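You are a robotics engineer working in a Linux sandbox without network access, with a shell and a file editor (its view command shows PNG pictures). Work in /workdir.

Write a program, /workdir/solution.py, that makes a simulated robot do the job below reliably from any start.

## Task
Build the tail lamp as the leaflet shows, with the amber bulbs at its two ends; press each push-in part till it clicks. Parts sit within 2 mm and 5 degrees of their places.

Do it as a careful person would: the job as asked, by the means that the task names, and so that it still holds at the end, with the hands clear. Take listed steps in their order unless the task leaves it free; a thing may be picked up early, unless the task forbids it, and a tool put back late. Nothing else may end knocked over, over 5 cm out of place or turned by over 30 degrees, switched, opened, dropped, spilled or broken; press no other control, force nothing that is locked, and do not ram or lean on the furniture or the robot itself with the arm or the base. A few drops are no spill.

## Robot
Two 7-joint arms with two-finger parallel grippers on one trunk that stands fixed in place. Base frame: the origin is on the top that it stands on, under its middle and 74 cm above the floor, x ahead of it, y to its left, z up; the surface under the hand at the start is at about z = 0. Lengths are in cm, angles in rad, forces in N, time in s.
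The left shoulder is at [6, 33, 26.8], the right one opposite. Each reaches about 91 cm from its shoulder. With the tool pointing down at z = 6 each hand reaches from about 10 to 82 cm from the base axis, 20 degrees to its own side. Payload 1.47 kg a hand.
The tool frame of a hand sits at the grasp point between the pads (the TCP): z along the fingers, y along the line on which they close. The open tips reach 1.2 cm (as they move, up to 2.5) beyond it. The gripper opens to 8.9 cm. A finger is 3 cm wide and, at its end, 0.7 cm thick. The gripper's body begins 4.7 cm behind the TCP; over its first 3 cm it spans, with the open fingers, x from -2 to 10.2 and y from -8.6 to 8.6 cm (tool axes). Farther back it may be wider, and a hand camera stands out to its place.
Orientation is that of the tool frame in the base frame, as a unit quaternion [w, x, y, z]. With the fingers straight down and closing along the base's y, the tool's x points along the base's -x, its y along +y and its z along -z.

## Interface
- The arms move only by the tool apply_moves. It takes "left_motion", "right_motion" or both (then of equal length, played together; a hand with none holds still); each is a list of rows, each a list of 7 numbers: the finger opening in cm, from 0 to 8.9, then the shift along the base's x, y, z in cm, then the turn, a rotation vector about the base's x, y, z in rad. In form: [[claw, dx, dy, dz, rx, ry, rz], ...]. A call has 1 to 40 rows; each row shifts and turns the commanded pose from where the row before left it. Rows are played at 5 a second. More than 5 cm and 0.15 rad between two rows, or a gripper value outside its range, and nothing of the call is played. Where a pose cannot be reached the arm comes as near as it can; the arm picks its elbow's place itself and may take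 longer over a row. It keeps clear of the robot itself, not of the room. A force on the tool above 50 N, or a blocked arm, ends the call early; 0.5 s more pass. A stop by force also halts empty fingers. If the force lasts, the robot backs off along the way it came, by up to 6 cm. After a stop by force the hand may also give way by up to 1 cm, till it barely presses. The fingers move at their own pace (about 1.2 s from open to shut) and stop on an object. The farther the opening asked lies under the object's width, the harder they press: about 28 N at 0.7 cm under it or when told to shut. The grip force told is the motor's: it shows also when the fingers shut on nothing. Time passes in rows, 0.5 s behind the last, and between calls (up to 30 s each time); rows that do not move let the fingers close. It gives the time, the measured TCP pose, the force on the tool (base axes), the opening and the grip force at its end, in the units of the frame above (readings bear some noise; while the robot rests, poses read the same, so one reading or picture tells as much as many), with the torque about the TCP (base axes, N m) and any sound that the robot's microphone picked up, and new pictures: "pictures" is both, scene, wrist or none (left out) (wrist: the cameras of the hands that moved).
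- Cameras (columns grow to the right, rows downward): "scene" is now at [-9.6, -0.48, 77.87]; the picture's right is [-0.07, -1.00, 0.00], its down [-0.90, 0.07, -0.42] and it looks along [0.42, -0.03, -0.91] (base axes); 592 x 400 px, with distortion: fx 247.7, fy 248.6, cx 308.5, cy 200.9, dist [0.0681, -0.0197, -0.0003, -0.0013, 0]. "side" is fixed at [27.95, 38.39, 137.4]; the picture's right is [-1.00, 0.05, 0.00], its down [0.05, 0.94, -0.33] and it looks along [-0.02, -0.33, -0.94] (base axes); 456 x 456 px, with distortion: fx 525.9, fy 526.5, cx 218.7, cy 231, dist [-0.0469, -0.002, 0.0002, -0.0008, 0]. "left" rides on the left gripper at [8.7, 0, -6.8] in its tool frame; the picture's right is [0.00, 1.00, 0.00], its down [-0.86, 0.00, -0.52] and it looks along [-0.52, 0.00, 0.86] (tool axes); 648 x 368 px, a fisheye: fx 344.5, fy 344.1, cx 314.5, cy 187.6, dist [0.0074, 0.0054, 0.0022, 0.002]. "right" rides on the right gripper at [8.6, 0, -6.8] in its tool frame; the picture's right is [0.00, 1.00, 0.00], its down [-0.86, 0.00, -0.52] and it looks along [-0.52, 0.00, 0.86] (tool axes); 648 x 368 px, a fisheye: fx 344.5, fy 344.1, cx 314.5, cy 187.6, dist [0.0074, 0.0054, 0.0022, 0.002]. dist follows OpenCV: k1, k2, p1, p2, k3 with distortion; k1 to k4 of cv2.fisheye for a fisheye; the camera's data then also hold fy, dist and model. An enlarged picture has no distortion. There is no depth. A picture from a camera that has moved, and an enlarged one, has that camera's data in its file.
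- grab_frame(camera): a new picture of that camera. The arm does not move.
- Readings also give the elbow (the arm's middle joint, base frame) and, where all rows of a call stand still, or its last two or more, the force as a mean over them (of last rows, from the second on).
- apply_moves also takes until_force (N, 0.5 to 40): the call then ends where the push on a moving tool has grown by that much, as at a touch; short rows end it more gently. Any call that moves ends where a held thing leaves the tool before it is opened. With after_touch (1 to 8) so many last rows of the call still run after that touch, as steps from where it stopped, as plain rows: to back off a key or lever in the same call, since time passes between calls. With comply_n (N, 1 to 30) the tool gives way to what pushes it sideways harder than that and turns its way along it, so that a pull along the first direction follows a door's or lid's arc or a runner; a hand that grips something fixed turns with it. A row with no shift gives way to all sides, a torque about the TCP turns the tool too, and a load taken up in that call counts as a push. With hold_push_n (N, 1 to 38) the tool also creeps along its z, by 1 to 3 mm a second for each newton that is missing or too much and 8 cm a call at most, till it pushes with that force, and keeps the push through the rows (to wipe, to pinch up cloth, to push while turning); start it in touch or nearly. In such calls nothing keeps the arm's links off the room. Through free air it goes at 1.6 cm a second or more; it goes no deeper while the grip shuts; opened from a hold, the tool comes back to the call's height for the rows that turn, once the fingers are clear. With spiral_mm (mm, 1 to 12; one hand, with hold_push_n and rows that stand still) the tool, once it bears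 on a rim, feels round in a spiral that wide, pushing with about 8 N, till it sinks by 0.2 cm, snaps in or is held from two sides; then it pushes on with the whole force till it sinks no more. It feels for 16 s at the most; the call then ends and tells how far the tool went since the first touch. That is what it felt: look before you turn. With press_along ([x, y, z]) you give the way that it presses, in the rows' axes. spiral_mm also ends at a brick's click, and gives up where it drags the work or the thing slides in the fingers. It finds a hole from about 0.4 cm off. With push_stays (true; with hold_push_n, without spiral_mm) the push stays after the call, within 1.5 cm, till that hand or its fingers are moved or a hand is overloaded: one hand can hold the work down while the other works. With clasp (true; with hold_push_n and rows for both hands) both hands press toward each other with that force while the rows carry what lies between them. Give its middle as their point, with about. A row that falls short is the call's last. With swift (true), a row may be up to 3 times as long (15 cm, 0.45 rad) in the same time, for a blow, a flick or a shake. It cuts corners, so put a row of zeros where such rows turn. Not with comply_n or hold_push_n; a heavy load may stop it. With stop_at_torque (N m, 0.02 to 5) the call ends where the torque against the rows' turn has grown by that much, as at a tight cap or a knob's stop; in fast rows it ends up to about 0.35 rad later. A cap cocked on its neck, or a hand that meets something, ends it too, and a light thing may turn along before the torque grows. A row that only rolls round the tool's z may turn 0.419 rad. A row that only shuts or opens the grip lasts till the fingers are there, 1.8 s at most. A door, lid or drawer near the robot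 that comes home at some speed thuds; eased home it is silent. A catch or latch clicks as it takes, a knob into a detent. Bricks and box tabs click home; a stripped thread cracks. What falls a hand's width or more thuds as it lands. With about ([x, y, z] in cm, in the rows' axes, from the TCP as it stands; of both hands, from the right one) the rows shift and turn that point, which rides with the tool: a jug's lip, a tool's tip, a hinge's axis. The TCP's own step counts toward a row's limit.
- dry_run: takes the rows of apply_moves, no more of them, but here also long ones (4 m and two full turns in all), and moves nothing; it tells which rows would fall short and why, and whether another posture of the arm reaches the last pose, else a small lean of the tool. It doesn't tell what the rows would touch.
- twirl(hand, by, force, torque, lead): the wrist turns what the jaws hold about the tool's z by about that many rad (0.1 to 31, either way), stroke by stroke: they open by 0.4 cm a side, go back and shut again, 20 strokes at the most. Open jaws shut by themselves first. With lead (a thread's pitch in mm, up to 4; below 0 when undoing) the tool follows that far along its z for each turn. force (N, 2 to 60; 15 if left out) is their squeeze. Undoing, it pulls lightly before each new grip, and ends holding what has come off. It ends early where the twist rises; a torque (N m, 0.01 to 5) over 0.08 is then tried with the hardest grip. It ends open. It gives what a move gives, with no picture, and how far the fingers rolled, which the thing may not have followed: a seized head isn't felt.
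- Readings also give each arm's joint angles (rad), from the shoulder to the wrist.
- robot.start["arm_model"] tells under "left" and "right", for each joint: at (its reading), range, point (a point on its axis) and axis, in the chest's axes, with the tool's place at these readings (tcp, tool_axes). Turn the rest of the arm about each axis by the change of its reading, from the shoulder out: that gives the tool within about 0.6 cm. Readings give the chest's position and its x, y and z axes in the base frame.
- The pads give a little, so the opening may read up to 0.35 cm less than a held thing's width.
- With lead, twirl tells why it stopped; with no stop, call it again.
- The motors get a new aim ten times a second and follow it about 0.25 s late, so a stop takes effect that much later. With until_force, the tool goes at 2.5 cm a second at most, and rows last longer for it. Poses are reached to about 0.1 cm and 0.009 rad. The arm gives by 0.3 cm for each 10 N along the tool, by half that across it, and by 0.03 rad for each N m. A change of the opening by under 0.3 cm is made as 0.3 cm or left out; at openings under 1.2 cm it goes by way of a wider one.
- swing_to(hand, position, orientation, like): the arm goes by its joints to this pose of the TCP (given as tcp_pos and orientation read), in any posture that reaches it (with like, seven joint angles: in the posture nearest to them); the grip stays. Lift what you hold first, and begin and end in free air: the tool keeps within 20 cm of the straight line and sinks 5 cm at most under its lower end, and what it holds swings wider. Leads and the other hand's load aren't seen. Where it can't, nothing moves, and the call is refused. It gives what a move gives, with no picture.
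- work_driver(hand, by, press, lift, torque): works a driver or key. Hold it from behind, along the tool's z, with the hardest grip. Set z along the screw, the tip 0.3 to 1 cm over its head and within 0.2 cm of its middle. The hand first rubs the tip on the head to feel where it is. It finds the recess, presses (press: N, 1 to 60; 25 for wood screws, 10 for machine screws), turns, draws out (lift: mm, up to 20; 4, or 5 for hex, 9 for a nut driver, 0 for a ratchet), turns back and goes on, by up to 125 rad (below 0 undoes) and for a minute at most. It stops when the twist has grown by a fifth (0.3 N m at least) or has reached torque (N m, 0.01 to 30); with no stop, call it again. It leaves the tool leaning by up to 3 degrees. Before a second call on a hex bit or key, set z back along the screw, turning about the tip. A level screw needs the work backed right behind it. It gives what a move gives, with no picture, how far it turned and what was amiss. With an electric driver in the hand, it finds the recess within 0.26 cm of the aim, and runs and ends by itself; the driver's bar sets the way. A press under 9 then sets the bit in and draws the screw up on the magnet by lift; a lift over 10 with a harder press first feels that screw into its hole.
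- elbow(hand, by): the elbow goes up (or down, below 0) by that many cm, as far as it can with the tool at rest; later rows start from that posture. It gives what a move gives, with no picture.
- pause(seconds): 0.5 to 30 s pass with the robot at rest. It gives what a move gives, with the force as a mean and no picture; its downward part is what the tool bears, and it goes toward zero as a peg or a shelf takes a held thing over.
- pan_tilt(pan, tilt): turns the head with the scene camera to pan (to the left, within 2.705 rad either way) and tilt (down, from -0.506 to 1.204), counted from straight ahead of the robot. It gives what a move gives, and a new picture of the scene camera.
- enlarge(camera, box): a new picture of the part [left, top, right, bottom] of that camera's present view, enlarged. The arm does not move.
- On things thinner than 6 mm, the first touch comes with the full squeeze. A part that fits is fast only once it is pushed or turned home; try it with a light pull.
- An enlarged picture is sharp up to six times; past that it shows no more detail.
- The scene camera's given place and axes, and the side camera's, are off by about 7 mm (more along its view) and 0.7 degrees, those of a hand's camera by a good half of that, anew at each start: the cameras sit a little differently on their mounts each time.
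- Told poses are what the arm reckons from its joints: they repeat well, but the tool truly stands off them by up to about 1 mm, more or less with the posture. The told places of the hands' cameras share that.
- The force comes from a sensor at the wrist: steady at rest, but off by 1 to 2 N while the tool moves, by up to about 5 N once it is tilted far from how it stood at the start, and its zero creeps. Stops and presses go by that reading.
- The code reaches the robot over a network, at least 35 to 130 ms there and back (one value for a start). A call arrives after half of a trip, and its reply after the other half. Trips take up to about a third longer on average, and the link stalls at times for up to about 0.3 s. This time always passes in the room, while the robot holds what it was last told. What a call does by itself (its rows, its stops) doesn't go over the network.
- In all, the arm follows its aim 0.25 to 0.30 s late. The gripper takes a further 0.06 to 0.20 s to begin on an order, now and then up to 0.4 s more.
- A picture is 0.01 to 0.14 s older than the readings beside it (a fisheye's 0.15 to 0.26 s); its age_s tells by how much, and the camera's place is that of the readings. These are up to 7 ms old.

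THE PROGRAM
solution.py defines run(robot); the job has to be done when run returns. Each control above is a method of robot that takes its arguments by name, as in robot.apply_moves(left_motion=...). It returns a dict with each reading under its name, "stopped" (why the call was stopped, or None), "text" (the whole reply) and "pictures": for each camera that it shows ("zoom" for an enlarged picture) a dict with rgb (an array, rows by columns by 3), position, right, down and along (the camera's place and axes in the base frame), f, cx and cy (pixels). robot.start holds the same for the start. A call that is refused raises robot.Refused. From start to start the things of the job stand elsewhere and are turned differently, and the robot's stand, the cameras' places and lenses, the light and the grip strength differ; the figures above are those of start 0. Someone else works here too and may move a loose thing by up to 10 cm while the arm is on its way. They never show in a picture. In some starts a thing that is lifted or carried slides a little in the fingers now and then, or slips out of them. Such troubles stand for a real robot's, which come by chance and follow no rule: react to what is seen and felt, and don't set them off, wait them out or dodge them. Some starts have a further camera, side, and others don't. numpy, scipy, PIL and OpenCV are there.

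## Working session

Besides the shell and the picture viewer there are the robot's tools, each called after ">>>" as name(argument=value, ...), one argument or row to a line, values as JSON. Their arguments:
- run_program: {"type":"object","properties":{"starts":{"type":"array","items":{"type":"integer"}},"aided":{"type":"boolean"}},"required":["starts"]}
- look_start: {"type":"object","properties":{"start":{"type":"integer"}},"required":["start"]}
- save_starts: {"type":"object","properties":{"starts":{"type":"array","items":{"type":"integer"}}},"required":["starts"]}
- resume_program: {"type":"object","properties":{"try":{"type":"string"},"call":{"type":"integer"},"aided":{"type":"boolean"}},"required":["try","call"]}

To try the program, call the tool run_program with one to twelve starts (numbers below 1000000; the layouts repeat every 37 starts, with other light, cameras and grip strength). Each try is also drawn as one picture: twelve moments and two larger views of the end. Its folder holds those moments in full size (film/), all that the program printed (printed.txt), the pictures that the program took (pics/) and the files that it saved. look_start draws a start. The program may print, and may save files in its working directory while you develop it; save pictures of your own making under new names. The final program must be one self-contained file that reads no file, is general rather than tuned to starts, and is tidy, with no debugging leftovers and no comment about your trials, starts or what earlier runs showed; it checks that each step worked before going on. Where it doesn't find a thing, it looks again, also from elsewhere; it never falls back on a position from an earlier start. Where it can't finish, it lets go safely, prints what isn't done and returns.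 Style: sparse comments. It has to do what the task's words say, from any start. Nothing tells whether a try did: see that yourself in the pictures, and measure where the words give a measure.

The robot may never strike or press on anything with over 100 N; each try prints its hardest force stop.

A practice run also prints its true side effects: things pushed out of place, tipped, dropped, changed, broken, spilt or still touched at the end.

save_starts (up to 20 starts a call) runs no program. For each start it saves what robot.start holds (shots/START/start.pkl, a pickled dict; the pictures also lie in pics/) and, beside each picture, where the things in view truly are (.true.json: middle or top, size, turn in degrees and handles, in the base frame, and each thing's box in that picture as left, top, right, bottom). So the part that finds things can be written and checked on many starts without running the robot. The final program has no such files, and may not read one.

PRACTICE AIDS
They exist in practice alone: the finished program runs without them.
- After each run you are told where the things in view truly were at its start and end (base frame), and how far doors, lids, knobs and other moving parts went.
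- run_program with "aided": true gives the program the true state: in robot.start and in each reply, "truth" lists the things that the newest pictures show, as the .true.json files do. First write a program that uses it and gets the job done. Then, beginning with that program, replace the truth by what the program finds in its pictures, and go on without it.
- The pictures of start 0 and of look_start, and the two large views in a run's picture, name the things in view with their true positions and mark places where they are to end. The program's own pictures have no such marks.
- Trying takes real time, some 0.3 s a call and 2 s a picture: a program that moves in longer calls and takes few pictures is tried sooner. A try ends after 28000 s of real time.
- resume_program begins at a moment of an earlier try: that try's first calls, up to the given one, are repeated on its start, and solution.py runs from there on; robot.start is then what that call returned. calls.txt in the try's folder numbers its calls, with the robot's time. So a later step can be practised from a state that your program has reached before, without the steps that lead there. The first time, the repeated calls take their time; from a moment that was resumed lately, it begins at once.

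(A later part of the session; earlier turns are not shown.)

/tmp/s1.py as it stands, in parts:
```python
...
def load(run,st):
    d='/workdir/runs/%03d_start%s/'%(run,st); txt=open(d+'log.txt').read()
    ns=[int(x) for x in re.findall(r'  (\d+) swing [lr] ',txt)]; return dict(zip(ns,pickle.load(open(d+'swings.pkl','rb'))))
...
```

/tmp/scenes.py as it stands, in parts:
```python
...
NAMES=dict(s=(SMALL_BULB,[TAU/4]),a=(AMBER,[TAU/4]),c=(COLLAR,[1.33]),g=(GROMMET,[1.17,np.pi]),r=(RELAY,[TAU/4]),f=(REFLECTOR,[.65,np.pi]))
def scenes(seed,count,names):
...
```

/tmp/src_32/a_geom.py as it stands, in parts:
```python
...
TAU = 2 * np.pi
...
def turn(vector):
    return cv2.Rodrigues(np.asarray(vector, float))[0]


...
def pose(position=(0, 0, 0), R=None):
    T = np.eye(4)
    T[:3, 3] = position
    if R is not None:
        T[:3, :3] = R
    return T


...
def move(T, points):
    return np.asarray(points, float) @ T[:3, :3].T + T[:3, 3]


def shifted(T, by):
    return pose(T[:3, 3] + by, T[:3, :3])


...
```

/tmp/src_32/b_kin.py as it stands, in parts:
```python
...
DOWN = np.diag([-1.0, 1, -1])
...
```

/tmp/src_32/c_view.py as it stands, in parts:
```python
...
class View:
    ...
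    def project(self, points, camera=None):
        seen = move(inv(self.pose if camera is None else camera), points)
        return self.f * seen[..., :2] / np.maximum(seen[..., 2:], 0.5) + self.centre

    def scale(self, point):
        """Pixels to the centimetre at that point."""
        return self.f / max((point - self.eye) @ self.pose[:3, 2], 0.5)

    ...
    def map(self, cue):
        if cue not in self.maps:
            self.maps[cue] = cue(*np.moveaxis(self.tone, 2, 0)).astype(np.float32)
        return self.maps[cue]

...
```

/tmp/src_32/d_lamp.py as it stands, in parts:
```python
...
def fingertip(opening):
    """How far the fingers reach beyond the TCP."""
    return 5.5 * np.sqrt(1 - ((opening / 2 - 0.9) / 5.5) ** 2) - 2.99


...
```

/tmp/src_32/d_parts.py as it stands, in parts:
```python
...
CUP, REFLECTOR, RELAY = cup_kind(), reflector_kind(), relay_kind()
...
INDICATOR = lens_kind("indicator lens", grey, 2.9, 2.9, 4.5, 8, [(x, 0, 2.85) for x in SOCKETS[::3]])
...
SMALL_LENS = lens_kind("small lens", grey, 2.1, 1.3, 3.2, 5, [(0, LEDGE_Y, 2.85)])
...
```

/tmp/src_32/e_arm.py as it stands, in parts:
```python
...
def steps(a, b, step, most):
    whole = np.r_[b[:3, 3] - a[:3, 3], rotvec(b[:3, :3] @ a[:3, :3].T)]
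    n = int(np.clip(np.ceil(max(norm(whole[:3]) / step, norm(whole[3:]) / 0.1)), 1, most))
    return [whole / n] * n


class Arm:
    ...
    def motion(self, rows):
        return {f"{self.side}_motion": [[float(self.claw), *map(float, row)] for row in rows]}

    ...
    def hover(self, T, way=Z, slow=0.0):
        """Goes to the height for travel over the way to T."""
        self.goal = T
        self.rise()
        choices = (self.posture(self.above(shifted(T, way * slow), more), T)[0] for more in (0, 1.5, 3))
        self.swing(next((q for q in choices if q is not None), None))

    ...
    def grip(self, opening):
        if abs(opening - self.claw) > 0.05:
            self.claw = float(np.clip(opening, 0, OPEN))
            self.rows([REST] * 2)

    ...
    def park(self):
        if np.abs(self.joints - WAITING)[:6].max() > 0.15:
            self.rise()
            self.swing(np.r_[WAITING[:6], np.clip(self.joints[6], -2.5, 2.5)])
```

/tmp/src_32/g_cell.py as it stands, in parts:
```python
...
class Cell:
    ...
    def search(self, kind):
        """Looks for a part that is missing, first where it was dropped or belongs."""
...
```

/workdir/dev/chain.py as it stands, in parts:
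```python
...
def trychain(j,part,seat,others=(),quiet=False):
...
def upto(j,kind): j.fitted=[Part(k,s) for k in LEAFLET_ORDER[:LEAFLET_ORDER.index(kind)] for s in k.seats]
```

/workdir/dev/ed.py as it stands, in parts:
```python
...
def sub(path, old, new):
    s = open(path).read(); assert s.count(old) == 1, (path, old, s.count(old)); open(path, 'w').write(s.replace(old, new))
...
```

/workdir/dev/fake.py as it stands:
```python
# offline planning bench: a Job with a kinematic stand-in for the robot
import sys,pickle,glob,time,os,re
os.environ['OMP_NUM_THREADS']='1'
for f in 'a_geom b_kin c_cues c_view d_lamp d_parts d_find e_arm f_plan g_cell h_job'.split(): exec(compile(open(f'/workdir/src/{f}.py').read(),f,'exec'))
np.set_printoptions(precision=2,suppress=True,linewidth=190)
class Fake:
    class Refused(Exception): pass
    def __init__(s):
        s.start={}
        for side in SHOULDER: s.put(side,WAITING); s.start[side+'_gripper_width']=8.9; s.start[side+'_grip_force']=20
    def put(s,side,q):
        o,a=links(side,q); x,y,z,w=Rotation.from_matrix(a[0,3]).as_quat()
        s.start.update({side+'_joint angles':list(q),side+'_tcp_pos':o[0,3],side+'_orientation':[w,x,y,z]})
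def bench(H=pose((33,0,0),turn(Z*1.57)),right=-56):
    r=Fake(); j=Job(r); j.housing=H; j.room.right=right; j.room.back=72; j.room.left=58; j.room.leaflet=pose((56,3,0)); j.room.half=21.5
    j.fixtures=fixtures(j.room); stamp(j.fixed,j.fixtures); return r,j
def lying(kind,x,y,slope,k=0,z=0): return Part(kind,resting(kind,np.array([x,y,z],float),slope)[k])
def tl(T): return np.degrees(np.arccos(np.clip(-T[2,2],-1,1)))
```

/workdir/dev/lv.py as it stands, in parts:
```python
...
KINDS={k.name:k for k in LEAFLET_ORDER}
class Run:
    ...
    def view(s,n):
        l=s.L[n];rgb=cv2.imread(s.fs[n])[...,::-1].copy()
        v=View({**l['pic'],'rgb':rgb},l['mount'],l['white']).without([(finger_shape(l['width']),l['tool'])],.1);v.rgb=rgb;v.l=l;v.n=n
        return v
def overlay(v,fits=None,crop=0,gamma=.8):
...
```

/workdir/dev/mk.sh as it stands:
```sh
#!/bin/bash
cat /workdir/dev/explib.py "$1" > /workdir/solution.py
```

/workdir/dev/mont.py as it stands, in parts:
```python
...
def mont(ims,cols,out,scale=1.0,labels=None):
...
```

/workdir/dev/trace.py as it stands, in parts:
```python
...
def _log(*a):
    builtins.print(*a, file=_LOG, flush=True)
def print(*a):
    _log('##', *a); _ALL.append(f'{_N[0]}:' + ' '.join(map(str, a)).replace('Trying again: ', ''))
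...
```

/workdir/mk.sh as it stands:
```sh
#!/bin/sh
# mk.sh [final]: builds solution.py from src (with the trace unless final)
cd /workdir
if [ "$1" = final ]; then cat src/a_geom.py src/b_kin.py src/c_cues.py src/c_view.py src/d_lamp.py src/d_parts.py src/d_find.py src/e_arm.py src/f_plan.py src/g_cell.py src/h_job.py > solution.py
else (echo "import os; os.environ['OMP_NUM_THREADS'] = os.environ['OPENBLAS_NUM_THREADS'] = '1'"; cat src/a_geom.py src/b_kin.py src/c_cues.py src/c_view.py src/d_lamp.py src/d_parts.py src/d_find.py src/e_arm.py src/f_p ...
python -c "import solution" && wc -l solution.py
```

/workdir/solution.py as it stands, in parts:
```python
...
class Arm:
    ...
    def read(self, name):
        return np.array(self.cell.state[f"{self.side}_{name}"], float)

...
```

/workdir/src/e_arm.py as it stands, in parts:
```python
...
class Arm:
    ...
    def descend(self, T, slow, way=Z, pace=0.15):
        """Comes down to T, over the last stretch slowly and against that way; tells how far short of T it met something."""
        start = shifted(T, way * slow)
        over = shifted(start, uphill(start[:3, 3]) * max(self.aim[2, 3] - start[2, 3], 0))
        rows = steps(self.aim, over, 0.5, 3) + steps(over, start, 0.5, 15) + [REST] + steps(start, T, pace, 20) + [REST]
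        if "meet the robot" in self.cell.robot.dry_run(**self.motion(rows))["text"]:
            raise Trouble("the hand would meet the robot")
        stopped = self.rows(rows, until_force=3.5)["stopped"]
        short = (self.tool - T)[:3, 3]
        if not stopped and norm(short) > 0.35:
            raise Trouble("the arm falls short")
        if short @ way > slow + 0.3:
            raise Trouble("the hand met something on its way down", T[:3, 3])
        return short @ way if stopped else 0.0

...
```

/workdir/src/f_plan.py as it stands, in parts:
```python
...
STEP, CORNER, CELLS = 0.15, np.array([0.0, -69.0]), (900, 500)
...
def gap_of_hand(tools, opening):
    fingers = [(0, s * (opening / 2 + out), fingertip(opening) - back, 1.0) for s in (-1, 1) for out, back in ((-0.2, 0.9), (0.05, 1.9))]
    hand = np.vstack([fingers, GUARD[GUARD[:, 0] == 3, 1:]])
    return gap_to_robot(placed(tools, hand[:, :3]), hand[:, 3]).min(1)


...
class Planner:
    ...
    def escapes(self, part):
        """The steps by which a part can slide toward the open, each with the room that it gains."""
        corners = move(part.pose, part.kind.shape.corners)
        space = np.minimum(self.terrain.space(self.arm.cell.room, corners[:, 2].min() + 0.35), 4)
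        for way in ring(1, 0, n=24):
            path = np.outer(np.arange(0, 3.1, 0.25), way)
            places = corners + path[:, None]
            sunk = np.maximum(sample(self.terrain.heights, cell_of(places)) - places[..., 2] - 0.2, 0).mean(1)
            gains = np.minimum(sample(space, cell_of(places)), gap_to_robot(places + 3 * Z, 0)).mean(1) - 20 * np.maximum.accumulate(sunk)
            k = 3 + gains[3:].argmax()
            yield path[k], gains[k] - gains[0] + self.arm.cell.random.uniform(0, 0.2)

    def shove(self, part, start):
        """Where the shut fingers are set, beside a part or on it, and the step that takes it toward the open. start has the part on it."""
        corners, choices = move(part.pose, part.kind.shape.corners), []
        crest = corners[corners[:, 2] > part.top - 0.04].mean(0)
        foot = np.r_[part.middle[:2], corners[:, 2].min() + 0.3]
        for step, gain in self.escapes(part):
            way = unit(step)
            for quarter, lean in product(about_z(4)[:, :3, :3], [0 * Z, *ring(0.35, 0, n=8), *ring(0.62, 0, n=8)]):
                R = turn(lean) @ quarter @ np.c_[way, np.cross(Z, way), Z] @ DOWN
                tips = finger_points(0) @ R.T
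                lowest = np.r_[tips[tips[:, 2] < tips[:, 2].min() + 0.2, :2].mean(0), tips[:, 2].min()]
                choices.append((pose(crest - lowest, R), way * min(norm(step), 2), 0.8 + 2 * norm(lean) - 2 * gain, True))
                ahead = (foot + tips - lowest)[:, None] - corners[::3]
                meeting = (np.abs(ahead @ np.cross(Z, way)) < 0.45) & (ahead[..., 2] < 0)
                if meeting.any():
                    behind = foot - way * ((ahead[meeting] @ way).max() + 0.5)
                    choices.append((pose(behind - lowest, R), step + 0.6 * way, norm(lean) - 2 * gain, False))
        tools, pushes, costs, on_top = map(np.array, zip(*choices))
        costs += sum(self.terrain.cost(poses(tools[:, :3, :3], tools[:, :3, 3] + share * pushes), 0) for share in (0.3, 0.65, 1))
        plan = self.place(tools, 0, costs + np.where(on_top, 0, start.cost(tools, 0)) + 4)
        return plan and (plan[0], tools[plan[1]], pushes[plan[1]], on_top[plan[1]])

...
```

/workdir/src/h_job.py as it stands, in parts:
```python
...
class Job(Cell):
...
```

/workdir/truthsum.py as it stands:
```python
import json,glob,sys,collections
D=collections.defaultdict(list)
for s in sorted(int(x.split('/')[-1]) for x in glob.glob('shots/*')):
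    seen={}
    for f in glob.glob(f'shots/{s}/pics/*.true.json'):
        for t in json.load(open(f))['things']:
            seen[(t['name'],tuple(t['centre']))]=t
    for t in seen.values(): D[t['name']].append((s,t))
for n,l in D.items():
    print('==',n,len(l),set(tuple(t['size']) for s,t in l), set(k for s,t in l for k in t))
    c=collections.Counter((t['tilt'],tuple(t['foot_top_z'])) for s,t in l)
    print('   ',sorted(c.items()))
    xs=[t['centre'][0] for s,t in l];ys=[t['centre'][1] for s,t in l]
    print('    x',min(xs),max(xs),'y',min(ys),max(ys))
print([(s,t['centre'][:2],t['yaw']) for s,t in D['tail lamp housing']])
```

```bash
cd /workdir && cat > dev/e15.py <<'EOF'
def run(robot):
    global _LOG
    _LOG = open('log.txt', 'w')
    job = Job(robot); job.housing = pose((40, 0, 0))
    l, r = job.arms['left'], job.arms['right']
    l.park(); r.park()
    out = []
    for opening in (2.0, 0.0):
      l.grip(opening)
      for az, lean, roll in ((0, .55, 0), (0.5, .55, 0), (0.5, .87, 0), (-0.6, .87, 0), (0, .6, 1.57), (0.9, 1.05, 0)):
        e = np.array([np.cos(az), np.sin(az), 0])
        R = turn(np.cross(Z, e) * lean) @ turn(Z * (az + np.pi + roll)) @ DOWN
        T = pose(np.array([7.65, 33, 1.8]) + 10 * e - R[:, 2] * fingertip(opening), R)
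        try:
            l.hover(shifted(T, 2 * Z))
        except Trouble as t:
            out.append(f'{az},{lean}: {t}'); continue
        for dz in (0,):
            S = shifted(T, dz * Z); first = steps(l.tool, S, 3, 5)
            text = robot.dry_run(**l.motion(first + [np.r_[-0.2 * e, 0, 0, 0]] * 35))['text']
            _log(opening, az, lean, roll, len(first), text)
            m = re.search(r'row (\d+)', text)
            k = int(m[1]) - len(first) if m else 0
            out.append(f'w{opening} {az},{lean},{roll}: r={10 - 0.2 * k:.1f} gap {gap_of_hand(shifted(S, -0.2 * k * e)[None], opening)[0]:.2f} ' + (text[:260] if len(out) < 2 else ''))
    builtins.print('\n'.join(out))
EOF
./mk.sh dev dev/e15.py; grep -n "small bulb" runs/032_start163/log.txt | cut -c1-220 | head -40
```

```text
2198 solution.py
34:> survey [33. 31.  1.] 40 [reflector cup amber bulb clear bulb small bulb grommet]
45:< find [V14 V15 V16 V17] small bulb = [<small bulb [31.37 25.45  2.14] t1 y0 s0.46> <small bulb [46.5  38.08  3.9 ] t75 y2 s0.21> <small bulb [32.19 47.07  4.01] t64 y-12 s0.19>] 0.46/0.69 0.23/0.43 0.23/0.39 1.1s
66:   <small bulb [31.37 25.45  2.14] t1 y0 s0.46>
387:> work_on small bulb {[ 0.  -5.3  2.9] t0 y0}
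388:> inspect <small bulb [31.41 25.46  2.14] t0 y0 s0.46>
393:< find [V72 V73 V74] small bulb = [<small bulb [31.4 25.5  2.2] t2 y-0 s0.39>] 0.44/0.58 0.3s
396:< inspect  = [left [V72 V73 V74]] <small bulb [31.4 25.5  2.2] t2 y165 s0.46> 1.1s
397:> standing_out <small bulb [31.4 25.5  2.2] t2 y165 s0.46> {[ 0.  -5.3  2.9] t0 y0} [V72 V73 V74]
398:< direct <small bulb [31.4 25.5  2.2] t2 y165 s0.46> {[31.    2.47  2.9 ] t0 y-2} = [1.07 {[-0.   -0.    3.66] t180 y-133} 1.12 {[31.    2.47  2.7 ] t0 y-2}] pitch -0 tip [-0.   -0.    1.16] pick tilt 2 0.4s
399:> pick left <small bulb [31.4 25.5  2.2] t2 y165 s0.46> {[-0.   -0.    3.66] t180 y-133} 1.12
407:< find_held V75 = <small bulb [0.03 0.06 2.49] t180 y-158 s0.60> moved [0.02 0.06 0.03] [-0.   -0.   -0.44] 0.2s
411:< find_held V76 = <small bulb [0.03 0.06 2.49] t180 y-158 s0.60> moved [0. 0. 0.] [0. 0. 0.] 0.0s
```

>>> run_program(
  starts=[164],
  aided=true,
)

```text
start 164: the program ran to its end; ended at 30 s after 26 calls; force stops 0; side effects: none; picture: runs/034_start164/film.png
truly, at the start (base frame, cm): tail lamp housing middle [24.6, 3.6, 1.9], turned 146.0 degrees; reflector cup middle [46.9, 46.5, 1.5], turned 45.0 degrees; reflector cup middle [44.0, 27.8, 1.8], turned 107.0 degrees; reflector cup middle [35.8, 43.2, 1.8], turned -90.0 degrees; reflector cup middle [35.8, 36.2, 1.8], turned -90.0 degrees; steel collar middle [20.5, 27.6, 2.0], turned -123.0 degrees; steel collar middle [26.0, 26.4, 2.0], turned -162.0 degrees; amber bulb middle [25.9, 37.3, 1.9], turned -136.0 degrees; clear bulb middle [28.8, 43.7, 3.0], turned -90.0 degrees; clear bulb middle [28.8, 38.7, 3.0], turned -90.0 degrees; amber bulb middle [32.4, 27.3, 2.8], turned -151.0 degrees; small plate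 bulb middle [35.8, 28.7, 2.3], turned -90.0 degrees; red lens middle [42.7, -22.4, 3.2], turned -93.0 degrees; indicator lens middle [18.0, -19.9, 2.9], turned -172.0 degrees; indicator lens middle [33.6, -28.0, 3.2], turned -93.0 degrees; small plate lens middle [38.8, -35.9, 2.5], turned 68.0 degrees
truly, at the end (base frame, cm): tail lamp housing middle [24.6, 3.6, 1.9], turned 146.0 degrees; reflector cup middle [46.9, 46.5, 1.5], turned 45.0 degrees; reflector cup middle [44.0, 27.8, 1.8], turned 107.0 degrees; reflector cup middle [35.8, 43.2, 1.8], turned -90.0 degrees; reflector cup middle [35.8, 36.2, 1.8], turned -90.0 degrees; steel collar middle [20.5, 27.6, 2.0], turned -123.0 degrees; steel collar middle [26.0, 26.4, 2.0], turned -162.0 degrees; amber bulb middle [25.9, 37.3, 1.9], turned -136.0 degrees; clear bulb middle [28.8, 43.7, 3.0], turned -90.0 degrees; clear bulb middle [28.8, 38.7, 3.0], turned -90.0 degrees; amber bulb middle [32.4, 27.3, 2.8], turned -151.0 degrees; small plate bulb middle [35.8, 28.7, 2.3], turned -90.0 degrees; red lens middle [42.7, -22.4, 3.2], turned -93.0 degrees; indicator lens middle [18.0, -19.9, 2.9], turned -172.0 degrees; indicator lens middle [33.6, -28.0, 3.2], turned -93.0 degrees; small plate lens middle [38.8, -35.9, 2.5], turned 68.0 degrees
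w2.0 0,0.55,0: r=10.0 gap 2.19 every row is in reach
w2.0 0.5,0.55,0: r=10.0 gap 2.19 every row is in reach
w2.0 0.5,0.87,0: r=10.0 gap 2.45 
w2.0 -0.6,0.87,0: r=10.0 gap 2.45 
w2.0 0,0.6,1.57: r=10.0 gap 1.44 
0.9,1.05: a pose is out of reach
w0.0 0,0.55,0: r=10.0 gap 2.16 
w0.0 0.5,0.55,0: r=10.0 gap 2.16 
w0.0 0.5,0.87,0: r=10.0 gap 2.42 
w0.0 -0.6,0.87,0: r=10.0 gap 2.42 
w0.0 0,0.6,1.57: r=10.0 gap 2.01 
0.9,1.05: a pose is out of reach
```

```bash
cd /workdir && grep -v "^  " runs/034_start164/log.txt | cut -c1-200; cat dev/e11.py | head -50; sed -n 404,432p runs/032_start163/log.txt | cut -c1-200
```

```text
2.0 0 0.55 0 3 every row is in reach
2.0 0.5 0.55 0 3 every row is in reach
2.0 0.5 0.87 0 3 every row is in reach
2.0 -0.6 0.87 0 3 every row is in reach
2.0 0 0.6 1.57 3 every row is in reach
0.0 0 0.55 0 3 every row is in reach
0.0 0.5 0.55 0 3 every row is in reach
0.0 0.5 0.87 0 3 every row is in reach
0.0 -0.6 0.87 0 3 every row is in reach
0.0 0 0.6 1.57 3 every row is in reach
def _run(robot):
    job = Job(robot); out = []; rng = np.random.default_rng(int(abs(robot.start['left_tcp_pos'][0]) * 1000))
    for arm in sorted(job.arms.values(), key=lambda a: -a.tool[1, 3] * SHOULDER[a.side][1]): arm.park()
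    t0 = time.time()
    for side, what in (('left', 'own'), ('left', 'trunk'), ('right', 'trunk'), ('right', 'far'), ('right', 'own')):
        arm = job.use(job.arms[side]); n = 0
        axis = {'own': SHOULDER[side], 'far': SHOULDER[arm.other.side], 'trunk': np.zeros(3)}[what] * (1, 1, 0)
        for _ in range(400):
            if n >= (24 if what == 'trunk' else 30 if side == 'left' or what == 'far' else 10): break
            inner = -np.sign(axis[1])
            b = rng.uniform(-0.9, 0.9) if what == 'trunk' else inner * rng.uniform(-0.6, 1.1)
            if what == 'own' and side == 'right': b = rng.uniform(-0.2, 1.1)
            out_ = np.array([np.cos(b), np.sin(b), 0]); lean = rng.uniform(0, 1.0)
            lb = b + rng.uniform(-1.0, 1.0) * (1 if what != 'trunk' else 1.8)
            yaw = np.pi + (rng.normal(0, 0.7) if rng.random() < 0.6 else rng.uniform(-np.pi, np.pi))
            def tool(r, z, dy=0): 
                R = turn(Z * lb) @ turn(Y * lean) @ turn(Z * (yaw + dy)) @ DOWN
                return pose(axis + r * out_ + Z * z - R[:, 2] * 2.5, R)
            r0 = 21 if what != 'trunk' else 20
            w = float(rng.choice([2.0, 2.9, 2.9, 3.5, 4.5]))
            if n % 6: w = arm.claw
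            old, arm.claw = arm.claw, w
            H = arm.above(tool(r0, 2)); arm.claw = old
            q, cost = arm.posture(H, tool(r0 - 3, 2), margin=0.5)
            if q is None: continue
            try: arm.grip(w); arm.swing(q)
            except Trouble as t: continue
            n += 1
            for z, dy in ((1.3, 0), (4.0, 0.4), (8, 0), (1.3, -0.4)):
                A = tool(r0, z, dy); step = -0.35 * out_
                rows = [np.r_[w, A[:3, 3] - arm.tool[:3, 3], rotvec(A[:3, :3] @ arm.tool[:3, :3].T)].tolist()] + [np.r_[w, step, 0, 0, 0].tolist()] * 39
                try: s = robot.dry_run(**{side + '_motion': rows})['text']
                except robot.Refused as e: s = 'REFUSED ' + str(e)
                out.append((what, side, arm.joints, w, A, step, s))
            pickle.dump(out, open('dry.pkl', 'wb'))
    print(len(out), out[-1][-1][:200])
  325 apply l [0.   0.   7.12]  -> [31.44 25.57 11.8 ] t2 F[ 0.   0.  -0.1] w1.13 g22   
  326 swing l   -> [37.36 24.93 12.12] t0 F[0.5 0.3 0. ] w1.13 g22   
< best_twin [V75] = 0.56  0.1s
< find_held V75 = <small bulb [0.03 0.06 2.49] t180 y-158 s0.60> moved [0.02 0.06 0.03] [-0.   -0.   -0.44] 0.2s
> insert left {[ 0.  -5.3  2.9] t0 y0}
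> line_up left {[ 0.  -5.3  2.9] t0 y0} 0
  329 swing l   -> [31.01  2.39 11.67] t0 F[ 0.4  0.1 -0.1] w1.13 g22   
< find_held V76 = <small bulb [0.03 0.06 2.49] t180 y-158 s0.60> moved [0. 0. 0.] [0. 0. 0.] 0.0s
< refit_housing [V76] = [{[31.25  7.72  0.  ] t0 y-2} 0.83] moved [ 0.06 -0.04  0.01] -0.001 0.1s
< line_up  = [{[31.11  2.39  6.65] t180 y-160} True]  0.2s
  332 apply l [ 0.02 -0.05 -5.64] until_force=3.5 -> [31.14  2.36  7.41] t0 F[ 0.3 -0.1  0.6] w1.13 g21  STOP  touch 
  333 apply l [0. 0. 0.] hold_push_n=8 spiral_mm=3 -> [31.03  2.22  6.7 ] t0 F[0.4 0.2 2.3] w1.13 g22  STOP  it sank and bears again, or is held from two sides [-0.14, -0.08, -0.7]
  334 apply l [0. 0. 0.] hold_push_n=21 -> [31.09  2.29  6.43] t1 F[-1.5  2.1 20.2] w1.13 g21 HEARD snap  
  335 apply l [0. 0. 0.]  -> [31.09  2.29  6.42] t1 F[0.3 0.  0.1] w1.73 g0   
  336 apply l [ 0.24 -0.3   5.1 ]  -> [30.97  2.3  10.64] t0 F[ 0.6 -0.1  0.2] w1.73 g0   
< insert  = True  0.3s
< work_on  = True  2.3s
> work_on indicator lens {[-9.3   0.    2.85] t0 y0}
> inspect <indicator lens [ 38.02 -31.71   3.1 ] t0 y21 s0.52>
  337 swing l   -> [26.03 33.   54.36] t1 F[ 0.6 -0.1  0.5] w1.73 g0   
  338 swing r   -> [ 36.26 -28.69  16.4 ] t0 F[ 0.5  0.  -0.3] w8.88 g0   
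  341 swing r   -> [ 41.53 -31.69  16.47] t0 F[ 0.4  0.4 -0.4] w8.88 g0   
  344 swing r   -> [ 36.28 -34.77  16.41] t0 F[ 0.3  0.1 -0.4] w8.88 g0   
< find [V77 V78 V79] indicator lens = [<indicator lens [ 38.01 -31.72   3.17] t0 y21 s0.52>] 0.45/0.78 0.6s
< best_twin [V77 V78 V79] = 0.35  0.3s
< inspect  = [right [V77 V78 V79]] <indicator lens [ 38.01 -31.72   3.17] t0 y111 s0.52> 1.2s
> standing_out <indicator lens [ 38.01 -31.72   3.17] t0 y111 s0.52> {[-9.3   0.    2.85] t0 y0} [V77 V78 V79]
< direct <indicator lens [ 38.01 -31.72   3.17] t0 y111 s0.52> {[21.96  8.07  2.85] t0 y-2} = [0.27 {[-0.2   0.    3.43] t180 y-0} 5.80 {[21.96  8.07  2.65] t0 y178}] pitch -0 tip [-0.2  0.   1.3] pic
> pick right <indicator lens [ 38.01 -31.72   3.17] t0 y111 s0.52> {[-0.2   0.    3.43] t180 y-0} 5.80
```

```bash
cd /workdir && ls runs/*/dry.pkl; cat > /tmp/q1.py <<'EOF'
import pickle, glob, re, numpy as np, collections
np.set_printoptions(precision=2, suppress=True, linewidth=200)
exec(open('/workdir/solution.py').read().split('# ---- development trace')[0])
for f in glob.glob('/workdir/runs/*/dry.pkl'):
    out = pickle.load(open(f, 'rb'))
    c = collections.Counter()
    rows = []
    for what, side, q, w, A, step, s in out:
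        if what != 'own': continue
        m = re.search(r'\(row (\d+): (.*?); short by ([\d.]+)', s)
        c[(m[2][:60] if m else s[:40])] += 1
        k = int(m[1]) - 1 if m else 39
        T = shifted(A, step * k)
        tip = T[:3, 3] + T[:3, 2] * 2.5
        rows.append((np.hypot(tip[0] - 6, abs(tip[1]) - 33), tip[2], np.degrees(np.arccos(-T[2, 2])), gap_of_hand(T[None], w)[0], m[2][-30:] if m else 'free'))
    print(f, c)
    for r in sorted(rows)[:14]: print('  r %.1f z %.1f lean %.0f gap %.2f %s' % r)
EOF
python /tmp/q1.py
```

```text
runs/021_start9/dry.pkl
runs/025_start2/dry.pkl
runs/025_start3/dry.pkl
runs/025_start4/dry.pkl
runs/025_start5/dry.pkl
/workdir/runs/025_start2/dry.pkl Counter({"the arm would meet the robot's body": 160})
  r 8.0 z 8.0 lean 40 gap -0.88 rm would meet the robot's body
  r 8.1 z 1.3 lean 44 gap -0.57 rm would meet the robot's body
  r 8.1 z 1.3 lean 40 gap -0.53 rm would meet the robot's body
  r 8.1 z 8.0 lean 40 gap -0.67 rm would meet the robot's body
  r 8.4 z 1.3 lean 36 gap -0.39 rm would meet the robot's body
  r 8.4 z 4.0 lean 40 gap -0.97 rm would meet the robot's body
  r 8.4 z 1.3 lean 28 gap -0.62 rm would meet the robot's body
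  r 8.4 z 4.0 lean 28 gap -0.93 rm would meet the robot's body
  r 8.4 z 8.0 lean 42 gap -0.71 rm would meet the robot's body
  r 8.4 z 1.3 lean 44 gap -0.95 rm would meet the robot's body
  r 8.7 z 8.0 lean 45 gap -0.77 rm would meet the robot's body
  r 8.8 z 1.3 lean 43 gap -0.37 rm would meet the robot's body
  r 8.8 z 1.3 lean 40 gap -0.51 rm would meet the robot's body
  r 8.8 z 8.0 lean 43 gap -0.66 rm would meet the robot's bodyTraceback (most recent call last):
  File "/tmp/q1.py", line 8, in <module>
    for what, side, q, w, A, step, s in out:
        ^^^^^^^^^^^^^^^^^^^^^^^^^^^^
ValueError: not enough values to unpack (expected 7, got 6)
```

```bash
cd /workdir && cat > /tmp/q1.py <<'EOF'
import pickle, glob, re, numpy as np, collections
out = pickle.load(open('/workdir/runs/025_start2/dry.pkl', 'rb'))
print(out[0][-1][:900])
sh = [float(re.search(r'short by ([\d.]+)', o[-1])[1]) for o in out if o[0] == 'own']
print(np.percentile(sh, [0, 10, 50, 90, 100]))
EOF
python /tmp/q1.py; head -12 runs/034_start164/log.txt | cut -c1-200;  cat runs/034_start164/calls.txt | head -12 | cut -c1-200
```

```text
left hand would fall short: row 33, 34, 35, 36, 37, 38, 39, 40 (row 33: the arm would meet the robot's body; short by 0.6 cm and 0.0 rad; no clear posture reaches the last pose from here)
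[0.3 0.3 0.4 0.6 0.6]
  1 swing l   -> [26.02 33.01 54.35] t0 F[-0.7  0.3 -0.5] w8.89 g0   
  2 swing r   -> [ 25.99 -32.96  54.35] t1 F[-0.3  0.2  0. ] w8.89 g0   
  3 apply l [0. 0. 0.]  -> [26.04 33.   54.31] t0 F[-0.1  0.1 -0.5] w1.95 g0   
  4 swing l   -> [19.03 32.99 10.25] t32 F[ 0.5 -0.2  0.1] w1.95 g0   
2.0 0 0.55 0 3 every row is in reach
  5 swing l   -> [17.67 38.51 10.25] t32 F[ 0.  -0.4 -0.1] w1.95 g0   
2.0 0.5 0.55 0 3 every row is in reach
  6 swing l   -> [18.08 38.72 10.16] t50 F[ 0.1 -0.5 -0.1] w1.95 g0   
2.0 0.5 0.87 0 3 every row is in reach
  7 swing l   -> [17.45 26.23 10.15] t50 F[ 0.2 -0.5  0.1] w1.95 g0   
2.0 -0.6 0.87 0 3 every row is in reach
  8 swing l   -> [23.52 28.86 15.84] t35 F[-0.1 -0.8 -0.1] w1.95 g0   
1 1.9 s swing_to
2 3.9 s swing_to
3 5.9 s apply_moves
4 9.1 s swing_to
5 9.2 s dry_run
6 10.4 s swing_to
7 10.5 s dry_run
8 11.9 s swing_to
9 12.0 s dry_run
10 13.8 s swing_to
11 13.9 s dry_run
12 15.6 s swing_to
```

```bash
cd /workdir && ./mk.sh >/dev/null; cat /tmp/t16.py; timeout 500 python /tmp/t16.py 0 6
```

```text
exec(open('/tmp/scenes.py').read())
L=pickle.load(open('runs/032_start164/log.pkl','rb')); l=L[132]
rng=np.random.default_rng(int(sys.argv[1]))
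for k in range(int(sys.argv[2])):
    r,j=bench(l['housing']); upto(j,GROMMET); j.relief=np.roll(np.roll(r3,int(-5/STEP),1),int(5/STEP),0).copy()
    p=Part(GROMMET,l['fits'][0][1])
    if k or sys.argv[1]!='0':
        a=rng.uniform(-1.3,1.3); rad=rng.uniform(8.2,10.5); p=lying(GROMMET,6+rad*np.cos(a),33+rad*np.sin(a),rng.choice([0,np.pi,1.17]),rng.integers(12)); print('r%.1f'%rad,end=' ')
    trychain(j,p,GROMMET.seats[1])
grommet [14.6 37.3  0.9] t179 y105: r20/60>[ 34. -18.]t100 l10/23>[37. 12.]t67 l17/50>[37. 12.]t0 l10 DIRECT gap 0.2 17s
r8.8 grommet [14.3 36.1  0.9] t0 y0: l30/30>[36. 18.]t0 l10 DIRECT gap 0.2 11s
r10.1 grommet [ 9.1 23.4  0.9] t180 y-60: l60/20>[37. 12.]t100 l10/23>[37. 12.]t67 r57 DIRECT gap 0.4 11s
r9.9 grommet [15.5 35.7  0.9] t180 y180: r20/60>[ 34. -18.]t100 l10/23>[37. 12.]t67 l17/50>[37. 12.]t0 l10 DIRECT gap 0.5 17s
r10.1 grommet [10.3 42.1  1. ] t67 y0: l57/10>[37. 12.]t0 l10 DIRECT gap 0.4 10s
r8.3 grommet [11.  39.6  1. ] t67 y-120: side shove[-0.7 -0.7] NONE gap 9.0 17s
```

```bash
cd /workdir && cat dev/ed.py; cat /tmp/scenes.py | cut -c1-220 | head -40; cat dev/chain.py | cut -c1-220; python truthsum.py 2>/dev/null | head -5
```

```text
import os; os.chdir('/workdir')
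def sub(path, old, new):
    s = open(path).read(); assert s.count(old) == 1, (path, old, s.count(old)); open(path, 'w').write(s.replace(old, new))
def between(path, a, b, new):
    s = open(path).read(); i = s.index(a); j = s.index(b, i); open(path, 'w').write(s[:i] + new + s[j:])
G, K, U, V, L, R, F, A, P, C, J, T = [f'src/{n}.py' for n in 'a_geom b_kin c_cues c_view d_lamp d_parts d_find e_arm f_plan g_cell h_job'.split()] + ['dev/trace.py']
exec(open('/tmp/tray.py').read())
NAMES=dict(s=(SMALL_BULB,[TAU/4]),a=(AMBER,[TAU/4]),c=(COLLAR,[1.33]),g=(GROMMET,[1.17,np.pi]),r=(RELAY,[TAU/4]),f=(REFLECTOR,[.65,np.pi]))
def scenes(seed,count,names):
  rng=np.random.default_rng(seed); n=0
  while n<count:
    kind,slopes=NAMES[rng.choice(list(names))]
    r,j=bench(pose((rng.uniform(25,41),rng.uniform(-6,6),0),turn(Z*rng.uniform(-3.14,3.14)))); upto(j,kind)
    j.room.leaflet=pose((j.housing[0,3]+rng.uniform(19,24),3,0)); j.fixtures=fixtures(j.room); j.fixed[:]=0; stamp(j.fixed,j.fixtures)
    j.relief=np.roll(r3,int(rng.uniform(-5,3)/STEP),1).copy(); dx=rng.uniform(-5,3)
    stamp(j.relief,[(Shape([block(10,11,0,.9,41+dx,-32)]),pose())])
    others=[]
    if LEAFLET_ORDER.index(kind)<4: others=[Part(RED_LENS,pose((46+dx,-27,.9),turn(Z*1.57))),Part(INDICATOR,pose((36+dx,-26,.9))),Part(INDICATOR,pose((37+dx,-37,.9))),Part(SMALL_LENS,pose((46+dx,-40,.9)))]
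    s=1 if kind.side=='left' else -1
    x,y=rng.uniform(18,55),s*rng.uniform(12,48)
    z=float(sample(j.relief,cell_of([[x,y]]))[0])
    p=lying(kind,0,0,rng.choice(slopes),0,z); p.pose=pose((x,y,0),turn(Z*rng.uniform(0,TAU)))@p.pose; j.loose=others
    c=move(p.pose,pts(kind))
    if z>1 or (c[:,2]-sample(j.terrain().heights,cell_of(c))).min()<-.05: continue
    n+=1; seat=kind.seats[rng.integers(len(kind.seats))]; yield j,p,seat,others
# offline: plan chains with routes on a kinematic stand-in
exec(open('/workdir/dev/fake.py').read())
def fkT(side,q):
    o,a=links(side,q); return poses(a[:,3],o[:,3])
def track(side,q,T):
    for _ in range(60):
        Ts=fkT(side,q+np.vstack([np.zeros(7),1e-4*np.eye(7)]))
        e=np.r_[T[:3,3]-Ts[0,:3,3],10*rotvec(T[:3,:3]@Ts[0,:3,:3].T)]
        if norm(e)<.02: break
        J=np.array([np.r_[t[:3,3]-Ts[0,:3,3],10*rotvec(t[:3,:3]@Ts[0,:3,:3].T)] for t in Ts[1:]]).T/1e-4
        q=q+np.linalg.pinv(J)@(e*min(1,1.5/norm(e)))
    return q
WID=[0]; WORST=[9]
def _swing(a,q):
    if q is None: raise Trouble('a pose is out of reach')
    a.route(q); a.cell.robot.put(a.side,q)
def _rows(a,rows,**o):
    T=a.tool; q=a.joints
    for row in rows:
        T=pose(T[:3,3]+row[:3],turn(row[3:])@T[:3,:3]); q=track(a.side,q,T)
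        w=a.claw; f=np.array([(0,s*(w/2+out),fingertip(w)-back) for s in(-1,1) for out,back in((-0.2,0.9),(0.05,1.9))])
        WORST[0]=min(WORST[0],gap_to_robot(balls(links(a.side,q),GUARD),GUARD[:,4]).min(),gap_to_robot(move(T,f),1).min())
    a.cell.robot.put(a.side,q); a.cell.state[a.side+'_gripper_width']=max(a.claw,WID[0]); return {'stopped':None}
Arm.swing,Arm.rows=_swing,_rows; Fake.dry_run=lambda s,**k:{'text':''}
_shove=Job.shove
def shove(j,arm,part):
    terrain=j.terrain(); arm,plan=j.choose(arm,j.terrain(part),lambda pl:pl.shove(part,terrain))
    if plan: j.use(arm).rise(); arm.claw=0; arm.hover(plan[0]); part.pose=shifted(part.pose,.7*plan[1]); INFO.append(' top' if plan[2] else ' side')
    return bool(plan)
Job.shove=shove
_pick=Job.pick; INFO=[]
def pick(j,arm,part,g,w): WID[0]=w; INFO.append(f' {arm.side[0]}{tl(part.pose@g):.0f}'); _pick(j,arm,part,g,w)
Job.pick=pick
_sd=Job.set_down
def sd(j,arm,T): INFO.append(f'/{tl(T):.0f}'); _sd(j,arm,T); j.loose[-1].pose=shifted(j.loose[-1].pose,.6*Z); p=j.loose[-1]; INFO.append(f'>{p.middle[:2].round()}t{np.degrees(tilt(p.pose)):.0f}')
Job.set_down=sd
def trychain(j,part,seat,others=(),quiet=False):
    j.loose=[*others,part];t=time.time();INFO[:]=[f'{part.kind.name} {part.middle.round(1)} t{np.degrees(tilt(part.pose)):.0f} y{np.degrees(np.arctan2(part.pose[1,2],part.pose[0,2])):.0f}:']; WORST[0]=9; ok=False
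    for a in j.arms.values(): a.part,a.shunned=None,[]; j.robot.put(a.side,WAITING)
    for n in range(7):
        part.tries+=1
        try:
            arms=j.arms_for(part.middle,part.kind.side); a=j.use(arms[0]); a.claw=OPEN
            st=Planner(a,j.terrain(part)).viewpoints(part.middle,19+part.kind.shape.radius,3)
            if st: a.swing(st[-1])
            arm,plan=j.choose(a,j.terrain(part),lambda pl:pl.direct(part,j.housing@seat))
            if plan: j.pick(arm,part,*plan[:2]); arm.hover(plan[2]@plan[0]); INFO.append(' DIRECT'); ok=True; break
            if not j.restage(arm,part,seat):
                m=part.middle; WID[0]=0
                if not j.shove(arm,part): INFO.append(' NONE');break
                INFO.append(f' shove{(part.middle-m)[:2].round(1)}')
            part=j.loose[-1]
        except Trouble as e:
            INFO.append(f' !{e}')
            if any(a.part for a in j.arms.values()): break
            for a in j.arms.values(): a.shunned,a.goal=a.shunned+[a.goal]*(a.goal is not None),None
    if not quiet or not ok or any('!' in x for x in INFO) or WORST[0]<.1: print(''.join(INFO),'gap %.1f %.0fs'%(WORST[0],time.time()-t),flush=True)
    return ok
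def upto(j,kind): j.fitted=[Part(k,s) for k in LEAFLET_ORDER[:LEAFLET_ORDER.index(kind)] for s in k.seats]
== tail lamp housing 20 {(32.0, 15.6, 3.8)} {'foot_top_z', 'box', 'size', 'tilt', 'name', 'yaw', 'centre'}
    [((0, (0.0, 3.8)), 20)]
    x 24.6 40.5 y -9.3 8.4
== reflector cup 80 {(4.8, 4.8, 1.8)} {'foot_top_z', 'box', 'size', 'tilt', 'name', 'yaw', 'centre'}
    [((0, (0.9, 2.7)), 56), ((19, (-0.6, 3.3)), 1), ((19, (-0.5, 3.2)), 1), ((22, (-0.7, 3.5)), 1), ((22, (-0.6, 3.4)), 2), ((22, (-0.5, 3.3)), 1), ((22, (-0.5, 3.4)), 1), ((23, (-0.6, 3.5)), 1), ((24, (-0.7, 3.6)), 1), ((25, (-0.8, 3.7)), 2), ((25, (-0.6, 3.6)), 1), ((25, (-0.5, 3.5)), 1), ((26, (-0.8, 3.7)), 1), ((26, (-0.7, 3.6)), 1), ((26, (-0.7, 3.7)), 1), ((26, (-0.6, 3.6)), 1), ((26, (-0.5, 3.5)), 1), ((27, (-0.7, 3.7)), 1), ((28, (-0.7, 3.7)), 3), ((28, (-0.6, 3.6)), 1), ((29, (-0.6, 3.7)), 1)]
```

```bash
cd /workdir && cat > /tmp/e1.py <<'EOF'
exec(open('/workdir/dev/ed.py').read())
sub(P, """            yield path[k], gains[k] - gains[0] + self.arm.cell.random.uniform(0, 0.2)
""", """            if gains[k] > gains[0] - 0.1:
                yield path[k], gains[k] - gains[0] + self.arm.cell.random.uniform(0, 0.2)
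""")
sub(P, """        tools, pushes, costs, on_top = map(np.array, zip(*choices))
""", """        if not choices:
            return None
        tools, pushes, costs, on_top = map(np.array, zip(*choices))
""")
sub(A, """        if "meet the robot" in self.cell.robot.dry_run(**self.motion(rows))["text"]:
""", """        coarse = steps(self.aim, over, 1, 1) + steps(over, start, 1, 6) + steps(start, T, 1, 1)
        if "meet the robot" in self.cell.robot.dry_run(**self.motion(coarse))["text"]:
""")
EOF
python /tmp/e1.py; ./mk.sh; cat > /tmp/t17.py <<'EOF'
exec(open('/tmp/scenes.py').read())
rng=np.random.default_rng(int(sys.argv[1]))
NAMES['u']=(CUP,[0,0]); NAMES['l']=(SMALL_LENS,[0]); NAMES['i']=(INDICATOR,[0])
for k in range(int(sys.argv[2])):
    kind,slopes=NAMES[rng.choice(list(sys.argv[3]))]
    r,j=bench(pose((rng.uniform(25,41),rng.uniform(-6,6),0),turn(Z*rng.uniform(-3.14,3.14)))); upto(j,kind); j.relief=np.roll(r3,int(rng.uniform(-3,3)/STEP),1).copy()
    s=1 if kind.side=='left' else -1
    a=rng.uniform(-1.0,1.0); rad=rng.uniform(8.3,9.5)+kind.shape.radius
    p=lying(kind,0,0,rng.choice(slopes),0); p.pose=pose((6+rad*np.cos(a),s*(33+rad*np.sin(a)),0),turn(Z*rng.uniform(0,TAU)))@p.pose; print('r%.1f'%rad,end=' ')
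    trychain(j,p,kind.seats[rng.integers(len(kind.seats))])
EOF
(OMP_NUM_THREADS=1 timeout 1500 python /tmp/t17.py 1 30 sacgrfuli > /tmp/t17.out 2>&1 &) ; cat dev/lv.py | cut -c1-200; python dev/lv.py 32 163:75,76 raw=1 s=2 crop=2.2
```

```text
2177 solution.py
# views of a real run: R=Run(17,4); v=R.view(102); python dev/lv.py run start:V,V,.. [start:V..] [c=cols] [s=scale] [crop=cm]
exec(open('/workdir/dev/off.py').read())
KINDS={k.name:k for k in LEAFLET_ORDER}
class Run:
    def __init__(s,run,start):
        d=f'/workdir/runs/{run:03d}_start{start}';s.L=pickle.load(open(d+'/log.pkl','rb'));s.start=start
        s.fs=sorted(glob.glob(d+'/pics/*_zoom.png'),key=lambda f:int(f.split('/')[-1].split('_')[0]))
    def view(s,n):
        l=s.L[n];rgb=cv2.imread(s.fs[n])[...,::-1].copy()
        v=View({**l['pic'],'rgb':rgb},l['mount'],l['white']).without([(finger_shape(l['width']),l['tool'])],.1);v.rgb=rgb;v.l=l;v.n=n
        return v
def overlay(v,fits=None,crop=0,gamma=.8):
    im=(255*(v.rgb/255.)**gamma).astype(np.uint8);c=None
    for name,T in v.l['fits'] if fits is None else fits:
        if name=='housing': im=dots(v,move(T,HOUSING.edges(move(inv(T),v.eye),9/v.scale(T[:3,3]))[0]),(0,255,255),im,6)
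        else:
            k=KINDS[name];im=show(v,k.shape,T,(255,0,255),im,8);c=move(T,k.shape.middle) if c is None else c
            for sh,_ in k.marks: im=show(v,sh,T,(0,255,0),im,12)
    if crop and c is not None:
        z=im.shape[0]/(2*crop*v.scale(c));u=v.project(c)
        im=cv2.warpAffine(im,np.array([[z,0,im.shape[1]/2-z*u[0]],[0,z,im.shape[0]/2-z*u[1]]]),im.shape[1::-1],flags=cv2.INTER_CUBIC)
    return im
if __name__=='__main__' and sys.argv[0].endswith('lv.py'):
    o=dict(a.split('=') for a in sys.argv[2:] if '=' in a);ims=[];tags=[]
    for a in sys.argv[2:]:
        if ':' in a:
            R=Run(int(sys.argv[1]),int(a.split(':')[0]))
            for n in map(int,a.split(':')[1].split(',')):
                ims.append(overlay(R.view(n),[] if 'raw' in o else None,float(o.get('crop',0)),float(o.get('g',.8))));tags.append(f'{R.start}:{n}')
    mont(ims,int(o.get('c',3)),'/workdir/pics/m.png',float(o.get('s',.7)),tags)
```

```bash
cd /workdir && cp pics/m.png pics/m1.png; python dev/lv.py 32 163:75,76 s=1 crop=1.8 c=2; cp pics/m.png pics/m2.png; cat > /tmp/q2.py <<'EOF'
exec(open('/workdir/dev/lv.py').read())
R=Run(32,163)
ims=[]
for n in (75,76):
    v=R.view(n); k,T=v.l['fits'][0]; c=move(T,KINDS[k].shape.middle); im=(255*(v.rgb/255.)**.8).astype(np.uint8)
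    z=im.shape[0]/(2*1.8*v.scale(c));u=v.project(c); print(v.scale(c), z)
    ims.append(cv2.warpAffine(im,np.array([[z,0,im.shape[1]/2-z*u[0]],[0,z,im.shape[0]/2-z*u[1]]]),im.shape[1::-1],flags=cv2.INTER_CUBIC))
    ims.append(overlay(v,v.l['fits'][:1],1.8))
mont(ims,2,'/workdir/pics/m.png',.8,['']*4)
EOF
python /tmp/q2.py
```

```text
134.12392265355493 1.342042466689138
44.93359455360502 4.0059114297046285
```

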